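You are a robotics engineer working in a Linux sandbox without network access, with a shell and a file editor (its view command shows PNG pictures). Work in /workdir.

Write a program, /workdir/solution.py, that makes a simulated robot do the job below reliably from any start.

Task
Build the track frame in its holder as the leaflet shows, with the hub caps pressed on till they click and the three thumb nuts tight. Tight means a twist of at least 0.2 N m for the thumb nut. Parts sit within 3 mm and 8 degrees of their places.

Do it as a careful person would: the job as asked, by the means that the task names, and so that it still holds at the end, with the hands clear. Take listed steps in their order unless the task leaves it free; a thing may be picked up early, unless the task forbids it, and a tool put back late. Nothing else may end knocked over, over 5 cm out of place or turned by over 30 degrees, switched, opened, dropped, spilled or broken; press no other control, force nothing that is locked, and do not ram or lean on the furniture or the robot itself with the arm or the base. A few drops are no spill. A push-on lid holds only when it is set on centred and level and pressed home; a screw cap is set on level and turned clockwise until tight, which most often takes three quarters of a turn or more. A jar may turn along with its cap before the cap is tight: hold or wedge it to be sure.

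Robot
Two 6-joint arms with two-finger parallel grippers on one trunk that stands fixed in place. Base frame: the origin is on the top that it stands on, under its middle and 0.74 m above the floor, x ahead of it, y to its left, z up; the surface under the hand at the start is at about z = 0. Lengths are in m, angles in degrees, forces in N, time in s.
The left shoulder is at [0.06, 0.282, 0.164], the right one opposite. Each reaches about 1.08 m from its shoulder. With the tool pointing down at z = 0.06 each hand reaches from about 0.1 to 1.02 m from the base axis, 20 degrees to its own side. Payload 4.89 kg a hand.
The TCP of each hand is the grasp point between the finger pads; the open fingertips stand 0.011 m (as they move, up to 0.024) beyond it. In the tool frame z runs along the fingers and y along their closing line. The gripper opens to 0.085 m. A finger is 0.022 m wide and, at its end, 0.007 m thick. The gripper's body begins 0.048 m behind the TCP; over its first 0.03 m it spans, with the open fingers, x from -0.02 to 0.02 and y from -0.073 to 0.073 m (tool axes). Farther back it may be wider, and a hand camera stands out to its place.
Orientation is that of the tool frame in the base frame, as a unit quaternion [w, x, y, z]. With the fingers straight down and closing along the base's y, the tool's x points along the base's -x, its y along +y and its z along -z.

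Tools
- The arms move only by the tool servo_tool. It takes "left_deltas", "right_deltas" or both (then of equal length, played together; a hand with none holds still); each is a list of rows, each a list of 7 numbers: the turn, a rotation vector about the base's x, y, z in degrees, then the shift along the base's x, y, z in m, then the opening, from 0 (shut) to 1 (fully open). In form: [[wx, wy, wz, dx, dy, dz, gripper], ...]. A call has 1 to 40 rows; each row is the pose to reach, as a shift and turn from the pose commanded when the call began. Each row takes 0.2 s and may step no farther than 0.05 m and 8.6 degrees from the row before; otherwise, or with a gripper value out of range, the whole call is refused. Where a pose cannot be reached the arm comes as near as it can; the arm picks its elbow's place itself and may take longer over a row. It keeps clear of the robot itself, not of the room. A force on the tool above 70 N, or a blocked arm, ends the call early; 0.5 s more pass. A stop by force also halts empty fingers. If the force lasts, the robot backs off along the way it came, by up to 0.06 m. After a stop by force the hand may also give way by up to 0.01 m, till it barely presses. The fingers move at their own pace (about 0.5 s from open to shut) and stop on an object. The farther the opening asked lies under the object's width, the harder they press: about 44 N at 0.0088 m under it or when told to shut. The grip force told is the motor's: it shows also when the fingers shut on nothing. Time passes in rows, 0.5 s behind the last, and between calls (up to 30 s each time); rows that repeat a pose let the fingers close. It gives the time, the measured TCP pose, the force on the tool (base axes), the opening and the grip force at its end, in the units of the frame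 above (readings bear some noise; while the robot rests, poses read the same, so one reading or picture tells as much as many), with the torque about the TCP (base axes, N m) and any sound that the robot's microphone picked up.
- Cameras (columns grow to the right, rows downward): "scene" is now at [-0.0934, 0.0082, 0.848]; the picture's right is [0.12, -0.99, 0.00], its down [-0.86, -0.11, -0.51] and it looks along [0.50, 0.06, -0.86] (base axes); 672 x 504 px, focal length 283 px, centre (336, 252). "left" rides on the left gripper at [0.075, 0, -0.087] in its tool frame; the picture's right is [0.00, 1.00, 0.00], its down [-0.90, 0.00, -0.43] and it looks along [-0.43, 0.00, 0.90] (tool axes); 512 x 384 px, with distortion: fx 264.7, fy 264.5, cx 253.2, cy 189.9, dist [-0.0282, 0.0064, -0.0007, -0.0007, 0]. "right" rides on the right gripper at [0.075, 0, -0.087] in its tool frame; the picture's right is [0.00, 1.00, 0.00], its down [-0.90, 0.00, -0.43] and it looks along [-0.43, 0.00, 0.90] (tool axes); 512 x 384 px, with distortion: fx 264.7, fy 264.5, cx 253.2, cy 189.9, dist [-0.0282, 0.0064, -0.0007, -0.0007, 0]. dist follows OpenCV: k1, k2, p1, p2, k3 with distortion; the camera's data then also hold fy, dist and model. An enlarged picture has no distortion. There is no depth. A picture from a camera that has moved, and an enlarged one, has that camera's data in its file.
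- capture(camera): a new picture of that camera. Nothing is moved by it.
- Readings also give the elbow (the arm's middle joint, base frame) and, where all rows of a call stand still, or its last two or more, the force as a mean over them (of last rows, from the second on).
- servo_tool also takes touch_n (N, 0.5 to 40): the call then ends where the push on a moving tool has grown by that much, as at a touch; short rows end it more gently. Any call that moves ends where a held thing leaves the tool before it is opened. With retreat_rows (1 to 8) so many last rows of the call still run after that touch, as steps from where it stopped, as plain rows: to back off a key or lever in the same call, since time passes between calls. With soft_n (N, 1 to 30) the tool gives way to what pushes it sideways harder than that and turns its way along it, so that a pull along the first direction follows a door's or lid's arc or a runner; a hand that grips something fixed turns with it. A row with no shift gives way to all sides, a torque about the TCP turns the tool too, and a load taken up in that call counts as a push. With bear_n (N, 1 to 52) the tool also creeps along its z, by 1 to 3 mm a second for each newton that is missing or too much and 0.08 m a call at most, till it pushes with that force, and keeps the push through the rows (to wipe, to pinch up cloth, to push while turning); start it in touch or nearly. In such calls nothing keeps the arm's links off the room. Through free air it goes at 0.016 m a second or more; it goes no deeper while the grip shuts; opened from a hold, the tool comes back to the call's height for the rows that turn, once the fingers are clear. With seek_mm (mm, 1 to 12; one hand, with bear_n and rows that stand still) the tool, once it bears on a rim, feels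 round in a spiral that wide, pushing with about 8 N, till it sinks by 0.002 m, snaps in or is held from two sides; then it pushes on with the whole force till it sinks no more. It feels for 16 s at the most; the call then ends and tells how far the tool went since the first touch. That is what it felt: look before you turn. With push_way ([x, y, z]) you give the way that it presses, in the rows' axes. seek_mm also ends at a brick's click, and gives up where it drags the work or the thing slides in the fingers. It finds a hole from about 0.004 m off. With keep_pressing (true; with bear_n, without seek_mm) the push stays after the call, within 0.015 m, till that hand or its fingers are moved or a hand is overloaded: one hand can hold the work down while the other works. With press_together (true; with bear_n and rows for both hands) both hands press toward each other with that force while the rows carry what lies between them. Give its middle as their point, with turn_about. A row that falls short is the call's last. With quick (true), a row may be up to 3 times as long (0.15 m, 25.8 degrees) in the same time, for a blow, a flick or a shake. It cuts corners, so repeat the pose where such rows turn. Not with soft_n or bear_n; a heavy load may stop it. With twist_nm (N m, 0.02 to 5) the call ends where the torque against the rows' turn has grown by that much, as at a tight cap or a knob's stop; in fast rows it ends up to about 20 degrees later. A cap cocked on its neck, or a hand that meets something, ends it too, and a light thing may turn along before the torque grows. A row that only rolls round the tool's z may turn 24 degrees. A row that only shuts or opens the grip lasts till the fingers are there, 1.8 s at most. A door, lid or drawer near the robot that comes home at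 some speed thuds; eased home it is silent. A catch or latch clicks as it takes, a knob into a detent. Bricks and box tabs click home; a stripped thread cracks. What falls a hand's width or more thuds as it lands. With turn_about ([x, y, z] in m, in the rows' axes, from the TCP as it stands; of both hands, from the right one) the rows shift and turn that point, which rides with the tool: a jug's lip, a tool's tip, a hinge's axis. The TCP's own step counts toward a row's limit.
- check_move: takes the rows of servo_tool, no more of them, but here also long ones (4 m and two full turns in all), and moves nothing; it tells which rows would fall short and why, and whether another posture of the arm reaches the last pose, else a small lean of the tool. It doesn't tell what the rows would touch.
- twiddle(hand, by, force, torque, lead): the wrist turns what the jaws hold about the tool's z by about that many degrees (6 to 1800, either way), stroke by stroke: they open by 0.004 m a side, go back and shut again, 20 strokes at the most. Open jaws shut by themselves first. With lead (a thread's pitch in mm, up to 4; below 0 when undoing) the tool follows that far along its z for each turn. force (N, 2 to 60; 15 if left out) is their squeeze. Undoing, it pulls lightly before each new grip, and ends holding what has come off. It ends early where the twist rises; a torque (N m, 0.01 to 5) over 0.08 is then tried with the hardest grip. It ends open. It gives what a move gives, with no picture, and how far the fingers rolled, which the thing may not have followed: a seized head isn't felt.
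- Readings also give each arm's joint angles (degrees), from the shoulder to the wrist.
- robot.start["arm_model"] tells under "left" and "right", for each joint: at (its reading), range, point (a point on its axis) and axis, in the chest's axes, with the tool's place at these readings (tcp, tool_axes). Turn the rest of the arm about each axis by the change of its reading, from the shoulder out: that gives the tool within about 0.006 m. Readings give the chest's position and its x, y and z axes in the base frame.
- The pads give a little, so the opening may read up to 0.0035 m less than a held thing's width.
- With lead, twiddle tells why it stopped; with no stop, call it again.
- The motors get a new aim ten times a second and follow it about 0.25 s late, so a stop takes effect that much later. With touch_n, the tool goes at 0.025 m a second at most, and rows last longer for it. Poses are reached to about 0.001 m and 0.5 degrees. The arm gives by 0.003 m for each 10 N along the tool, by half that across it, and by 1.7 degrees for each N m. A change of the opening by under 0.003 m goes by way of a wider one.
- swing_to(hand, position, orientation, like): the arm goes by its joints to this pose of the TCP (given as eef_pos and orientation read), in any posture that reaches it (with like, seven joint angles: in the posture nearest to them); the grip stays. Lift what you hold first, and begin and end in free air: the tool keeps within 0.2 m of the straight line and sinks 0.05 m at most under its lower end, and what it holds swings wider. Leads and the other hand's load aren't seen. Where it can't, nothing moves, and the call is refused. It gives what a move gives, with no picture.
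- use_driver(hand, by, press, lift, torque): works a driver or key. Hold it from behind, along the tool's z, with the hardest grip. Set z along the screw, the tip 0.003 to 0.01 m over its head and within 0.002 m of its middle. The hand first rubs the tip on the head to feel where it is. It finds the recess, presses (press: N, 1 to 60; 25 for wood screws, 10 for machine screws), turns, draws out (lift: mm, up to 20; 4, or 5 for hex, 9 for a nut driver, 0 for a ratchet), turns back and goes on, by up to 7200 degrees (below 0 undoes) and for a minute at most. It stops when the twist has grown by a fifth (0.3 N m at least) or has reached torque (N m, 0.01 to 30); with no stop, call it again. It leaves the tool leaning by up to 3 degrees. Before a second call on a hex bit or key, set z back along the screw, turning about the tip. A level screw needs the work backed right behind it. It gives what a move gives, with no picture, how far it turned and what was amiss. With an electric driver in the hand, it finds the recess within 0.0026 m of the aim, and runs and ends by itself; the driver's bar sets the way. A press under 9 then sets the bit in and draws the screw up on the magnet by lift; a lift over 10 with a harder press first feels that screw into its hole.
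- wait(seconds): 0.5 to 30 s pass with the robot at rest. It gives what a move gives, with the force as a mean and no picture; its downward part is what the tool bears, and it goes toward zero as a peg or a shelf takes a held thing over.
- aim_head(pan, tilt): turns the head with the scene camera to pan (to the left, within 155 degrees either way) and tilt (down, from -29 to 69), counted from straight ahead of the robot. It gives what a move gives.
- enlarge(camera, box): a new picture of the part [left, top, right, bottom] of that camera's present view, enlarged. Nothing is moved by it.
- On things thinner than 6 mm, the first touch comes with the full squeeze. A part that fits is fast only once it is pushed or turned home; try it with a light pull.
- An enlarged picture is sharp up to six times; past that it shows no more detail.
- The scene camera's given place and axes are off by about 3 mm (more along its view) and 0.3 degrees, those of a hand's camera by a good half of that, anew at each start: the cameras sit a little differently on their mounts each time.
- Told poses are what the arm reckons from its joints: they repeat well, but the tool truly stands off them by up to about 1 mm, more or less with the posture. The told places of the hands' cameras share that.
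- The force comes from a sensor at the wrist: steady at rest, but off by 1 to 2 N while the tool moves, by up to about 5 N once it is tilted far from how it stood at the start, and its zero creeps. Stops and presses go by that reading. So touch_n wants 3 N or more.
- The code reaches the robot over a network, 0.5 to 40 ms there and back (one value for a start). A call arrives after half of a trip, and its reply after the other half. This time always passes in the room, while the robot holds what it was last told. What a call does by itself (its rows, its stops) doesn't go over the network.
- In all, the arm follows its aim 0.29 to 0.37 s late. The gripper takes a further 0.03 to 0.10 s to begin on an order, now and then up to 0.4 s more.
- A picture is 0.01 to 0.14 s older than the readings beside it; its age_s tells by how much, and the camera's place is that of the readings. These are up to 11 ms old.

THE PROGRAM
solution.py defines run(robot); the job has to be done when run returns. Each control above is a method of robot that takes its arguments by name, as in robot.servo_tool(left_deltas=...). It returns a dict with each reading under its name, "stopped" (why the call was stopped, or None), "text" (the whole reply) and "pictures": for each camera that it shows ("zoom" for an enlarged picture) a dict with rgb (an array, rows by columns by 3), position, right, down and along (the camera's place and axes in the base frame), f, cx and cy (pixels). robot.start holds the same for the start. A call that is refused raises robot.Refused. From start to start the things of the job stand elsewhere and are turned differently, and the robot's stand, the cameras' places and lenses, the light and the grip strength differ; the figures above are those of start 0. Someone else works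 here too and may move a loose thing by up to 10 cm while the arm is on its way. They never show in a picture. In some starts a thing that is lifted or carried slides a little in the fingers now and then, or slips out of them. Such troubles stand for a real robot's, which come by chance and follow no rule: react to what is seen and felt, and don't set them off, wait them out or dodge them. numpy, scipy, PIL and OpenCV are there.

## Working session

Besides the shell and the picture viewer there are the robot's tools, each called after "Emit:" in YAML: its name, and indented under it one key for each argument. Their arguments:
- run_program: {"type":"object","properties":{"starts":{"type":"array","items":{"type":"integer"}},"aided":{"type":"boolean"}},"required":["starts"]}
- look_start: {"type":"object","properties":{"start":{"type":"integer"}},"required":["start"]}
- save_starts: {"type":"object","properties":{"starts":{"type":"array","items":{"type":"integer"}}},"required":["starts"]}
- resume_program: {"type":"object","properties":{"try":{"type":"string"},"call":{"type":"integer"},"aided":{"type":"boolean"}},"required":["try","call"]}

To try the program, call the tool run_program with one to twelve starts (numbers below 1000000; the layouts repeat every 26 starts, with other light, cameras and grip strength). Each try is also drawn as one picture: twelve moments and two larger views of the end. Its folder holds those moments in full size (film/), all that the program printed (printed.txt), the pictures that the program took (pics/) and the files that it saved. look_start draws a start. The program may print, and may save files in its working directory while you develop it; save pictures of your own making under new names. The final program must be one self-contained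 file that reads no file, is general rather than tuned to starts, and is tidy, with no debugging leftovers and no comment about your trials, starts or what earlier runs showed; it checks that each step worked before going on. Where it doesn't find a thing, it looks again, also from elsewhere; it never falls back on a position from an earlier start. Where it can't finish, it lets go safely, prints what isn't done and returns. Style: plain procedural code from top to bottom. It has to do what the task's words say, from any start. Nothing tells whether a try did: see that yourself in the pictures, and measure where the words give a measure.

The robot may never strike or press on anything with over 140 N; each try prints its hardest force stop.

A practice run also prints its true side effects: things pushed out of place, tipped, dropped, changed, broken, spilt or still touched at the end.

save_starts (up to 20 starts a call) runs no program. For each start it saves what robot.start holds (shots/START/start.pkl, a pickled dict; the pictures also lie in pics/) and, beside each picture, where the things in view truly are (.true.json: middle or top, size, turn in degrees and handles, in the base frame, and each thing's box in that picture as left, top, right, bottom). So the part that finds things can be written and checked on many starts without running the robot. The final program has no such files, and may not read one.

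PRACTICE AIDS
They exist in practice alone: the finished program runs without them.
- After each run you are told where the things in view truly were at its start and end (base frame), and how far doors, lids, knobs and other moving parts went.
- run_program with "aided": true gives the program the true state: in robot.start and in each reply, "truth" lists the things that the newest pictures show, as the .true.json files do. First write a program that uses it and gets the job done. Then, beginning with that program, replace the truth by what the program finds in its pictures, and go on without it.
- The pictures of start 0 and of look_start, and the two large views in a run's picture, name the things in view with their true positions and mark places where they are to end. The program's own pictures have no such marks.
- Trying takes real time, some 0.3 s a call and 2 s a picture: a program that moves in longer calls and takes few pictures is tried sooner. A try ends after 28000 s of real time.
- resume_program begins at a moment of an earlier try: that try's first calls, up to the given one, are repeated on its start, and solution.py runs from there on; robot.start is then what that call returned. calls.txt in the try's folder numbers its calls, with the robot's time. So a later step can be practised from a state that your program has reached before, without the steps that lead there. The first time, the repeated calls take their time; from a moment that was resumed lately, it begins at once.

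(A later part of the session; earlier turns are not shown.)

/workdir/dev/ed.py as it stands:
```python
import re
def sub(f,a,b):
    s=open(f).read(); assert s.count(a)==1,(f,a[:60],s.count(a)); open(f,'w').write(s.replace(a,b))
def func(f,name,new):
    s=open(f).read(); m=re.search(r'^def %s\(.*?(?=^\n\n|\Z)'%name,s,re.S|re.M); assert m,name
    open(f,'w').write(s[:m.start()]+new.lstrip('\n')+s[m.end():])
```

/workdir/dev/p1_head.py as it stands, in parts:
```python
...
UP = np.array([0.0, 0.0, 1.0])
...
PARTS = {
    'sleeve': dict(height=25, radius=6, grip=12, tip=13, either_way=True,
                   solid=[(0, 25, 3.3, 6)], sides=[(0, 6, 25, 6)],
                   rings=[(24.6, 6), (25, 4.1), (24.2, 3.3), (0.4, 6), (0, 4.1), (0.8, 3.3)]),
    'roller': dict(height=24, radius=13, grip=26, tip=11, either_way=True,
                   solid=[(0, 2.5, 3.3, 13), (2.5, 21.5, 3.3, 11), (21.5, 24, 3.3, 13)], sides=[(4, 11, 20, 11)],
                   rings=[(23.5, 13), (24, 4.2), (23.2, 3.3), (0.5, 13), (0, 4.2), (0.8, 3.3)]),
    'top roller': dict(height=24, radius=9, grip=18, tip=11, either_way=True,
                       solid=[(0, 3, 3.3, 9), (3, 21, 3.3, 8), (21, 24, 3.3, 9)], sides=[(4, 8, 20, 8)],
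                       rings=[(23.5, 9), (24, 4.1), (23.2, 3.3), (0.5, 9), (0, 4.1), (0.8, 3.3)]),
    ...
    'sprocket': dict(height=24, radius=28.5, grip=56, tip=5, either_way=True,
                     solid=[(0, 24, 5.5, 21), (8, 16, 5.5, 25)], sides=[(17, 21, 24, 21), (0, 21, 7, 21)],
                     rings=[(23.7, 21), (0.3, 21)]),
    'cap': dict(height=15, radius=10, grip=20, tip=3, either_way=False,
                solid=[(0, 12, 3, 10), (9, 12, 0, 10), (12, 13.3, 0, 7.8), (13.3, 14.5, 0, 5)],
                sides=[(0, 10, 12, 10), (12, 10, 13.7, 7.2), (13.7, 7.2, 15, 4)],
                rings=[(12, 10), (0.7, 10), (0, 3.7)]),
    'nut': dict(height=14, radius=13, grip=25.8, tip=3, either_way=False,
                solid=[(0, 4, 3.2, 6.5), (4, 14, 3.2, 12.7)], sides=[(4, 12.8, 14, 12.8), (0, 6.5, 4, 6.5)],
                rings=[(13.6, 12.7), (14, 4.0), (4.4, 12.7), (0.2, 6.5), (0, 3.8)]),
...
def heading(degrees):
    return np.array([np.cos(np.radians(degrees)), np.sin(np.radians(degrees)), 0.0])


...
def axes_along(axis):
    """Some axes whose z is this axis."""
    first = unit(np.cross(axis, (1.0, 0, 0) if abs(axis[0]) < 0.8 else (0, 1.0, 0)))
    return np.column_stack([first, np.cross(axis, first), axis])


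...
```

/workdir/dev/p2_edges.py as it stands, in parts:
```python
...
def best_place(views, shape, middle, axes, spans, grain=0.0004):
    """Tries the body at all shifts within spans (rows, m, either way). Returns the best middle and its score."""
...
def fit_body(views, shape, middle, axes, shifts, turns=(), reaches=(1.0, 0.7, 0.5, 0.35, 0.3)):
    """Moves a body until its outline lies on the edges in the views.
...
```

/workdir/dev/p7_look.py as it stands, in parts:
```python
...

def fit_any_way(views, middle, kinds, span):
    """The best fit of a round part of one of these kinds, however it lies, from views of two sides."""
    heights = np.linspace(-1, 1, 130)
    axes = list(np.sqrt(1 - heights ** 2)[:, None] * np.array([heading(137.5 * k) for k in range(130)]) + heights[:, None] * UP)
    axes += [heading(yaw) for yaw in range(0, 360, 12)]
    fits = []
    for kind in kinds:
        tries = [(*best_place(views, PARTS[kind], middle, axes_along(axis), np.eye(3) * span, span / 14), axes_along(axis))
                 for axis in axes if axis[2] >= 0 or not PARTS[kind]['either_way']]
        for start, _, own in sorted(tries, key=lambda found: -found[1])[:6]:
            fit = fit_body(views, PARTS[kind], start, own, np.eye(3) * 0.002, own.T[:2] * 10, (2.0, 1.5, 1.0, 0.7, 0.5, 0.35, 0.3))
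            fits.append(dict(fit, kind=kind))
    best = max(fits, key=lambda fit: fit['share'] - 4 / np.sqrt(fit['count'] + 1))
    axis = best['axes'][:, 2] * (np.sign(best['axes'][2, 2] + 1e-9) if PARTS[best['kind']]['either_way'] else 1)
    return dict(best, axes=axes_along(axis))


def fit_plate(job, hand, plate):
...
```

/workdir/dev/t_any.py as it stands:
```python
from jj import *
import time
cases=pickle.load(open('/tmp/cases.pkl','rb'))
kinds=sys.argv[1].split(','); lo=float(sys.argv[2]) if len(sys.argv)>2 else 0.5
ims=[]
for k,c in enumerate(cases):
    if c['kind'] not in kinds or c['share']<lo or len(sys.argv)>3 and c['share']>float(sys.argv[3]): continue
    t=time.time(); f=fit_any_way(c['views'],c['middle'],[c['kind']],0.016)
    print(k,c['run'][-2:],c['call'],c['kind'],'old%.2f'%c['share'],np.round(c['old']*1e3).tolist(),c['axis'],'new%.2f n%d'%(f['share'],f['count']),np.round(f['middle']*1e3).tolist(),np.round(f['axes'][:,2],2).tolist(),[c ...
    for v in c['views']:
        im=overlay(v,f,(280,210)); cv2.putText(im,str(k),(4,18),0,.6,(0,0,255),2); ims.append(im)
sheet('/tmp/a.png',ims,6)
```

View /tmp/a.png

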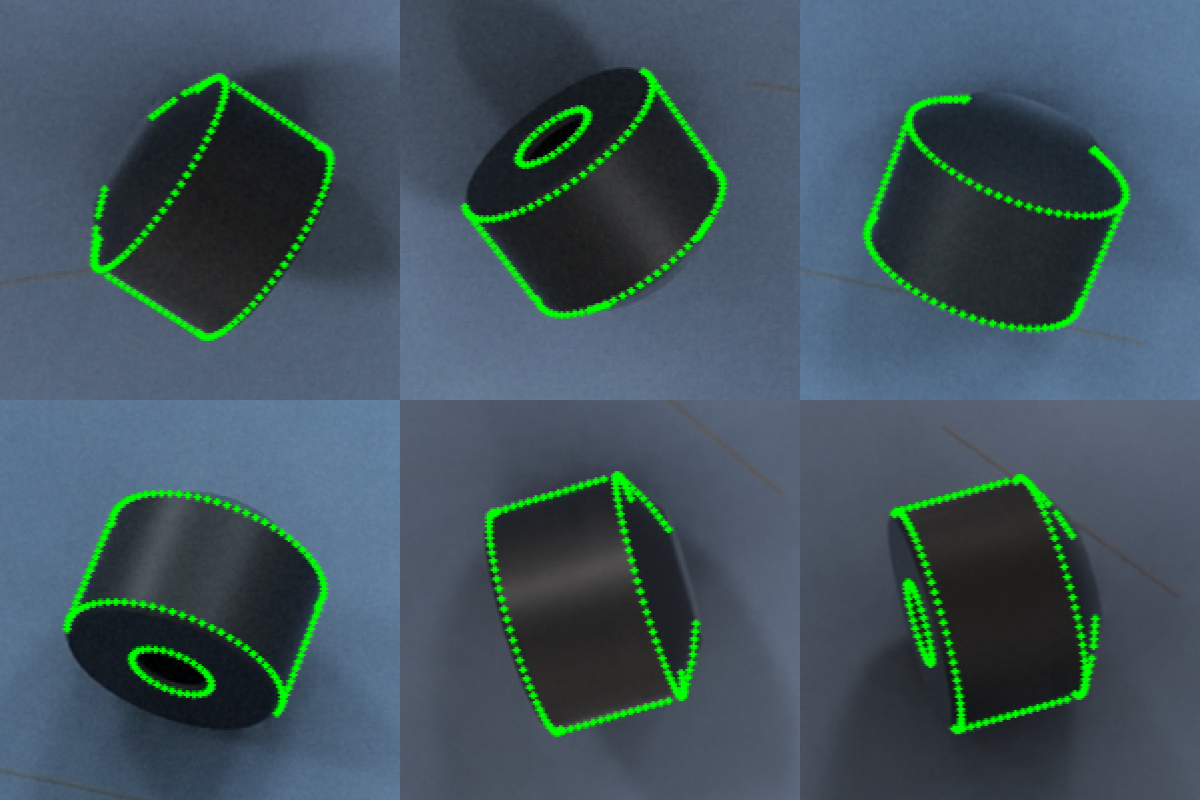

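```bash
cd /workdir/dev; python3 - <<'E'
from ed import *
s=open('p1_head.py').read()
for a,b in (("solid=[(0, 25, 3.3, 6)]","solid=[(0.4, 24.6, 3.3, 6)]"),("(0, 2.5, 3.3, 13)","(0.5, 2.5, 3.3, 13)"),("(21.5, 24, 3.3, 13)","(21.5, 23.5, 3.3, 13)"),
 ("(0, 3, 3.3, 9)","(0.5, 3, 3.3, 9)"),("(21, 24, 3.3, 9)","(21, 23.5, 3.3, 9)"),("(0, 24, 5.5, 21)","(0.3, 23.7, 5.5, 21)"),("(0, 12, 3, 10)","(0.7, 12, 3, 10)"),("(0, 4, 3.2, 6.5), (4, 14, 3.2, 12.7)","(0.2, 4.4, 3.2, 6.5), (4.4, 13.6, 3.2, 12.7)"),
 ("(12, 10, 13.7, 7.2), (13.7, 7.2, 15, 4)","(12, 10, 13.8, 7.2), (13.8, 7.2, 15, 4.2)")):
    assert a in s,a; s=s.replace(a,b)
open('p1_head.py','w').write(s)
func('p7_look.py','fit_any_way','''def fit_any_way(views, middle, kinds, span):
    """The best fit of a round part of one of these kinds, from views of two sides. Most likely it lies on its side."""
    heights = np.linspace(-1, 1, 130)
    leaning = np.sqrt(1 - heights ** 2)[:, None] * np.array([heading(137.5 * k) for k in range(130)]) + heights[:, None] * UP
    lying = np.array([heading(yaw) for yaw in range(0, 360, 10)])
    fits = []
    for kind, group in ((kind, group) for kind in kinds for group in (leaning, lying)):
        shape = PARTS[kind]
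        tries = [(*best_place(views, shape, middle, axes_along(axis), np.eye(3) * span, span / 14), axes_along(axis))
                 for axis in group[:len(group) // (1 + shape['either_way'])]]
        for start, _, own in sorted(tries, key=lambda found: -found[1])[:6]:
            fit = fit_body(views, shape, start, own, np.eye(3) * 0.002, own.T[:2] * 10, (2.0, 1.5, 1.0, 0.7, 0.5, 0.35, 0.3))
            fits.append(dict(fit, kind=kind))
    best = max(fits, key=lambda fit: fit['share'] - 4 / np.sqrt(fit['count'] + 1) + 0.03 * (abs(fit['axes'][2, 2]) < 0.07))
    axis = best['axes'][:, 2] * (np.sign(best['axes'][2, 2] + 1e-9) if PARTS[best['kind']]['either_way'] else 1)
    return dict(best, axes=axes_along(axis))
''')
E
python3 t_any.py cap,roller,'top roller',sprocket 0.45 | cut -c1-170
```

```text
1 27 558 cap old0.71 [320.0, 33.0, 43.0] [1.0, -0.0, -0.0] new0.62 n320 [319.0, 33.0, 43.0] [-1.0, 0.0, 0.02] [True, True] 0.8s
2 27 564 cap old0.55 [314.0, 34.0, 37.0] [-0.89, -0.01, 0.45] new0.58 n330 [314.0, 34.0, 37.0] [-0.89, -0.0, 0.46] [True, True] 0.9s
3 27 595 cap old0.62 [315.0, 33.0, 47.0] [-1.0, -0.01, -0.06] new0.64 n308 [315.0, 33.0, 47.0] [-1.0, -0.0, -0.07] [True, True] 0.8s
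4 27 723 cap old0.66 [314.0, 34.0, 44.0] [-1.0, -0.01, -0.08] new0.65 n320 [314.0, 33.0, 44.0] [-1.0, -0.01, -0.08] [True, True] 0.8s
7 27 844 cap old0.47 [369.0, -160.0, 18.0] [0.06, -0.12, 0.99] new0.43 n331 [372.0, -164.0, 23.0] [0.36, 0.93, -0.05] [False, False] 0.8s
13 28 474 cap old0.48 [149.0, -21.0, 8.0] [0.05, -0.21, 0.98] new0.83 n320 [148.0, -22.0, 10.0] [-1.0, -0.07, -0.01] [True, True] 0.8s
17 29 241 roller old0.64 [205.0, -444.0, 2.0] [0, 0, 1] new0.64 n421 [205.0, -444.0, 2.0] [-0.02, 0.0, 1.0] [False, False] 0.6s
18 29 276 roller old0.83 [569.0, -148.0, 14.0] [-0.01, 1.0, 0.0] new0.85 n393 [569.0, -148.0, 14.0] [0.01, -1.0, 0.01] [True, True] 0.6s
19 29 301 roller old0.63 [568.0, -148.0, 12.0] [-0.04, 1.0, 0.03] new0.71 n368 [569.0, -149.0, 15.0] [0.02, -1.0, 0.02] [True, True] 0.6s
20 29 318 roller old0.85 [530.0, -270.0, 13.0] [0.04, -1.0, 0.0] new0.84 n460 [530.0, -270.0, 13.0] [-0.04, 1.0, 0.0] [True, True] 0.6s
21 29 524 cap old0.63 [209.0, -32.0, 11.0] [0.39, -0.19, 0.9] new0.80 n306 [208.0, -32.0, 11.0] [-0.94, 0.34, -0.01] [True, True] 0.8s
44 32 122 roller old0.48 [219.0, -380.0, 8.0] [0.8, -0.2, 0.57] new0.47 n378 [216.0, -389.0, 18.0] [1.0, 0.02, 0.01] [False, False] 0.6s
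64 34 585 top roller old0.80 [245.0, 12.0, 8.0] [-0.99, 0.16, 0.02] new0.77 n401 [245.0, 12.0, 9.0] [0.99, -0.15, 0.01] [True, True] 0.6s
67 35 305 top roller old0.81 [542.0, 282.0, 9.0] [-0.14, 0.99, 0.0] new0.84 n360 [542.0, 282.0, 9.0] [0.13, -0.99, 0.0] [True, True] 0.6s
68 35 426 cap old0.54 [606.0, -180.0, -3.0] [0.04, -0.9, -0.43] new0.45 n353 [609.0, -189.0, 22.0] [0.01, 0.92, 0.39] [True, True] 0.9s
74 36 356 cap old0.46 [204.0, -106.0, 8.0] [0.36, -0.07, 0.93] new0.69 n330 [203.0, -105.0, 10.0] [-0.31, 0.95, 0.0] [True, True] 0.8s
76 37 193 roller old0.85 [284.0, 356.0, 13.0] [0.6, -0.8, 0.0] new0.82 n463 [284.0, 356.0, 13.0] [-0.6, 0.8, 0.0] [True, True] 0.7s
77 37 227 roller old0.79 [505.0, 212.0, 12.0] [-0.32, 0.95, 0.0] new0.78 n419 [505.0, 212.0, 13.0] [-0.32, 0.95, 0.0] [True, True] 0.6s
78 37 248 roller old0.83 [394.0, 398.0, 12.0] [0.3, -0.96, 0.0] new0.79 n418 [394.0, 398.0, 13.0] [-0.3, 0.95, 0.0] [True, True] 0.6s
86 38 250 roller old0.82 [425.0, 15.0, 18.0] [0.67, 0.01, 0.74] new0.83 n437 [425.0, 15.0, 18.0] [0.67, -0.0, 0.74] [True, True] 0.6s
87 38 276 roller old0.78 [426.0, 16.0, 19.0] [0.68, 0.01, 0.73] new0.80 n439 [426.0, 16.0, 19.0] [0.67, 0.0, 0.74] [True, True] 0.6s
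88 38 350 top roller old0.68 [202.0, 371.0, 12.0] [0, 0, 1] new0.68 n387 [202.0, 371.0, 12.0] [0.0, 0.0, 1.0] [True, True] 0.6s
```

View /tmp/a.png

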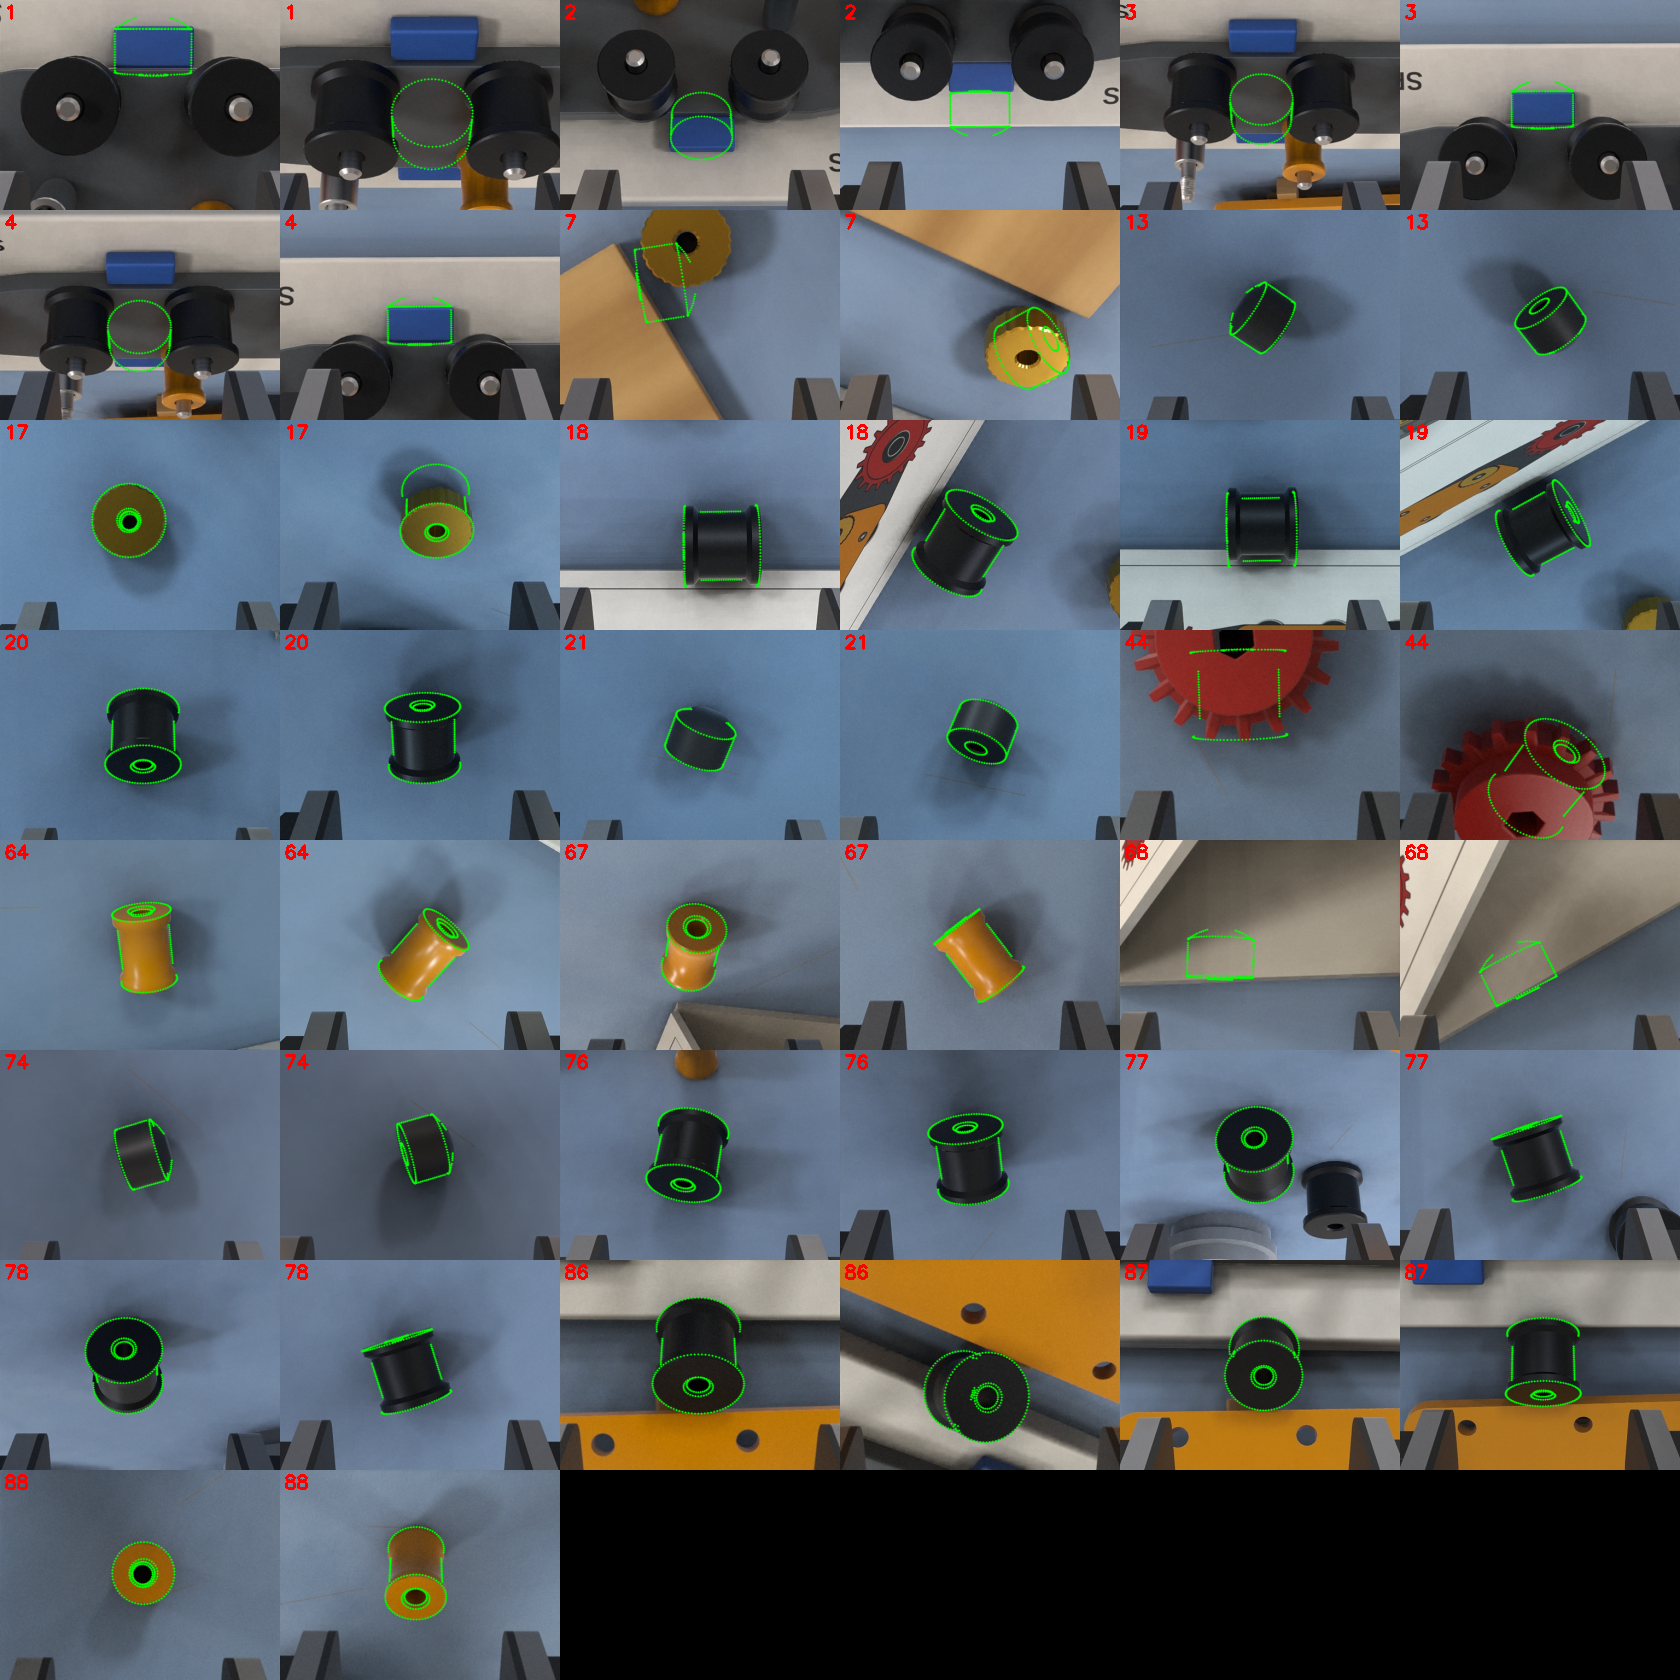

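```bash
cd /workdir/dev; ls; wc -l p*.py; cat mk.sh; cat p1_head.py
```

```text
base.py
drop.py
dv.py
e1.py
e10.py
e11.py
e2.py
e3.py
e4.py
e5.py
e6.py
e7.py
e8.py
e9.py
ed.py
fake.py
jj.py
lg.sh
load.py
mk.sh
mkset.py
old011
old_p2.txt
p1_head.py
p2_edges.py
p3_arm.py
p4_move.py
p5_map.py
p6_parts.py
p7_look.py
p8_grasp.py
p9_fit.py
pins0.py
pins1.py
replay.py
res.py
rr.py
sh.py
sv.py
t_any.py
t_any2.py
t_cal.py
t_cal2.py
t_cal3.py
t_col.py
t_nut.py
zz_debug.py
  112 p1_head.py
  188 p2_edges.py
  136 p3_arm.py
  222 p4_move.py
  177 p5_map.py
  184 p6_parts.py
  290 p7_look.py
  197 p8_grasp.py
  336 p9_fit.py
   19 pins0.py
   27 pins1.py
 1888 total
#!/bin/sh
cd /workdir/dev
if [ "$1" = final ]; then cat p[0-9]*_*.py > ../solution.py; else cat p[0-9]*_*.py zz_debug.py $1 > ../solution.py; fi
python3 -m py_compile ../solution.py && wc -l ../solution.py
"""Build the track frame in its holder, step by step as the leaflet shows."""
import cv2
import numpy as np
from scipy.spatial.transform import Rotation

MM = 0.001
UP = np.array([0.0, 0.0, 1.0])
SIDE = {'left': 1, 'right': -1}
OTHER = {'left': 'right', 'right': 'left'}
DOWN = np.diag([-1.0, 1.0, -1.0])

# The kit, in mm. The frame's own x points to its far side and its y to the idler; heights count from the table.
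STUDS = [(10, -95), (10, 0), (10, 95)]
ROLLER_PINS = [(-20, y) for y in (-88, -44, 0, 44, 88)]
TOP_PINS = [(20, -48), (20, 48)]
IDLER_SHAFT, SPROCKET_SHAFT = (0, 152), (0, -152)
PIN_TOPS = {**dict.fromkeys(STUDS, 60), **dict.fromkeys(ROLLER_PINS + TOP_PINS, 50), IDLER_SHAFT: 51.5, SPROCKET_SHAFT: 51.5}

# The leaflet's steps in their order: the part, the pin that it goes on and the height of its foot there.
STEPS = ([('sleeve', pin, 20) for pin in STUDS] + [('roller', pin, 20) for pin in ROLLER_PINS]
         + [('top roller', pin, 20) for pin in TOP_PINS] + [('idler', IDLER_SHAFT, 20), ('sprocket', SPROCKET_SHAFT, 20)]
         + [('cap', SPROCKET_SHAFT, 45), ('cap', IDLER_SHAFT, 45), ('plate', (0, 0), 45)] + [('nut', pin, 51) for pin in STUDS])

# A shape is told in its own axes, from its foot. Its edges are 'rings' (z, radius) round its z, 'marks'
# (x, y, z, radius), straight 'lines' and the 'sides' (z0, radius, z1, radius) of round walls; 'solid' lists
# (z0, z1, inner radius, outer radius). 'grip' is its width between the pads, 'tip' the fingertips' height on it.
HEXAGON = [(6.1 * np.cos(k * np.pi / 3), 6.1 * np.sin(k * np.pi / 3)) for k in range(7)]
PARTS = {
    'sleeve': dict(height=25, radius=6, grip=12, tip=13, either_way=True,
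                   solid=[(0.4, 24.6, 3.3, 6)], sides=[(0, 6, 25, 6)],
                   rings=[(24.6, 6), (25, 4.1), (24.2, 3.3), (0.4, 6), (0, 4.1), (0.8, 3.3)]),
    'roller': dict(height=24, radius=13, grip=26, tip=11, either_way=True,
                   solid=[(0.5, 2.5, 3.3, 13), (2.5, 21.5, 3.3, 11), (21.5, 23.5, 3.3, 13)], sides=[(4, 11, 20, 11)],
                   rings=[(23.5, 13), (24, 4.2), (23.2, 3.3), (0.5, 13), (0, 4.2), (0.8, 3.3)]),
    'top roller': dict(height=24, radius=9, grip=18, tip=11, either_way=True,
                       solid=[(0.5, 3, 3.3, 9), (3, 21, 3.3, 8), (21, 23.5, 3.3, 9)], sides=[(4, 8, 20, 8)],
                       rings=[(23.5, 9), (24, 4.1), (23.2, 3.3), (0.5, 9), (0, 4.1), (0.8, 3.3)]),
    'idler': dict(height=24, radius=29, grip=58, tip=5, either_way=True,
                  solid=[(0, 24, 23, 26), (4, 20, 5.3, 26), (8.5, 15.5, 5.3, 29), (0, 24, 5.3, 9)],
                  sides=[(0, 26, 8.5, 26), (15.5, 26, 24, 26), (8.5, 29, 15.5, 29)],
                  rings=[(24, 26), (24, 22.5), (23.2, 5.3), (24, 9), (15.5, 29), (8.5, 29),
                         (0, 26), (0, 22.5), (0.8, 5.3), (0, 9)]),
    'sprocket': dict(height=24, radius=28.5, grip=56, tip=5, either_way=True,
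                     solid=[(0.3, 23.7, 5.5, 21), (8, 16, 5.5, 25)], sides=[(17, 21, 24, 21), (0, 21, 7, 21)],
                     rings=[(23.7, 21), (0.3, 21)]),
    'cap': dict(height=15, radius=10, grip=20, tip=3, either_way=False,
                solid=[(0.7, 12, 3, 10), (9, 12, 0, 10), (12, 13.3, 0, 7.8), (13.3, 14.5, 0, 5)],
                sides=[(0, 10, 12, 10), (12, 10, 13.8, 7.2), (13.8, 7.2, 15, 4.2)],
                rings=[(12, 10), (0.7, 10), (0, 3.7)]),
    'nut': dict(height=14, radius=13, grip=25.8, tip=3, either_way=False,
                solid=[(0.2, 4.4, 3.2, 6.5), (4.4, 13.6, 3.2, 12.7)], sides=[(4, 12.8, 14, 12.8), (0, 6.5, 4, 6.5)],
                rings=[(13.6, 12.7), (14, 4.0), (4.4, 12.7), (0.2, 6.5), (0, 3.8)]),
    'plate': dict(height=6, size=(58, 224, 6), grip=58, tip=-4, either_way=False, spacing=4,
                  marks=[(x, y, 6, 3.15) for x, y in STUDS] + [(x, y, 6, 3.5) for x, y in ROLLER_PINS + TOP_PINS],
                  lines=[((-29, -110, 6), (-29, 110, 6)), ((29, -60, 6), (29, 60, 6))]),
}
HEX_BORE = dict(PARTS['sprocket'], spacing=0.4,
                lines=[((*a, z), (*b, z)) for z in (0, 24) for a, b in zip(HEXAGON, HEXAGON[1:])])
PINS = dict(height=0, marks=[(x, y, top - drop, r) for (x, y), top in PIN_TOPS.items() for drop, r in ((0, 2.1), (0.9, 3))])
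PIN = dict(height=0, rings=[(0, 2.1), (-0.9, 3)], sides=[(-6, 3, -1, 3)])


# ---------------------------------------------------------------- small geometry

def unit(v):
    v = np.asarray(v, float)
    return v / np.linalg.norm(v, axis=-1, keepdims=True)


def turn(axis, degrees):
    return Rotation.from_rotvec(np.radians(degrees) * np.asarray(axis, float)).as_matrix()


def rotvec(R):
    return Rotation.from_matrix(R).as_rotvec(degrees=True)


def heading(degrees):
    return np.array([np.cos(np.radians(degrees)), np.sin(np.radians(degrees)), 0.0])


def wrap(degrees, period=360.0):
    return (degrees + period / 2) % period - period / 2


def angle_between(a, b):
    return np.degrees(np.arccos(np.clip(np.dot(a, b), -1, 1)))


def axes_along(axis):
    """Some axes whose z is this axis."""
    first = unit(np.cross(axis, (1.0, 0, 0) if abs(axis[0]) < 0.8 else (0, 1.0, 0)))
    return np.column_stack([first, np.cross(axis, first), axis])


def yaw_of(axes):
    return np.degrees(np.arctan2(axes[1, 0], axes[0, 0]))


def tool_axes(yaw, tilt):
    """Fingers down, leant by tilt about their closing line; at yaw 0 the camera is on the robot's side."""
    return Rotation.from_euler('ZY', np.stack([yaw, tilt], -1), degrees=True).as_matrix() @ DOWN


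def box_between(low, high):
    """A box is (middle, axes, half sizes); this one is given by two corners in mm."""
    low, high = np.array(low, float) * MM, np.array(high, float) * MM
    return (low + high) / 2, np.eye(3), np.abs(high - low) / 2


def placed(box, origin, axes):
    return origin + axes @ box[0], axes @ box[1], box[2]
```

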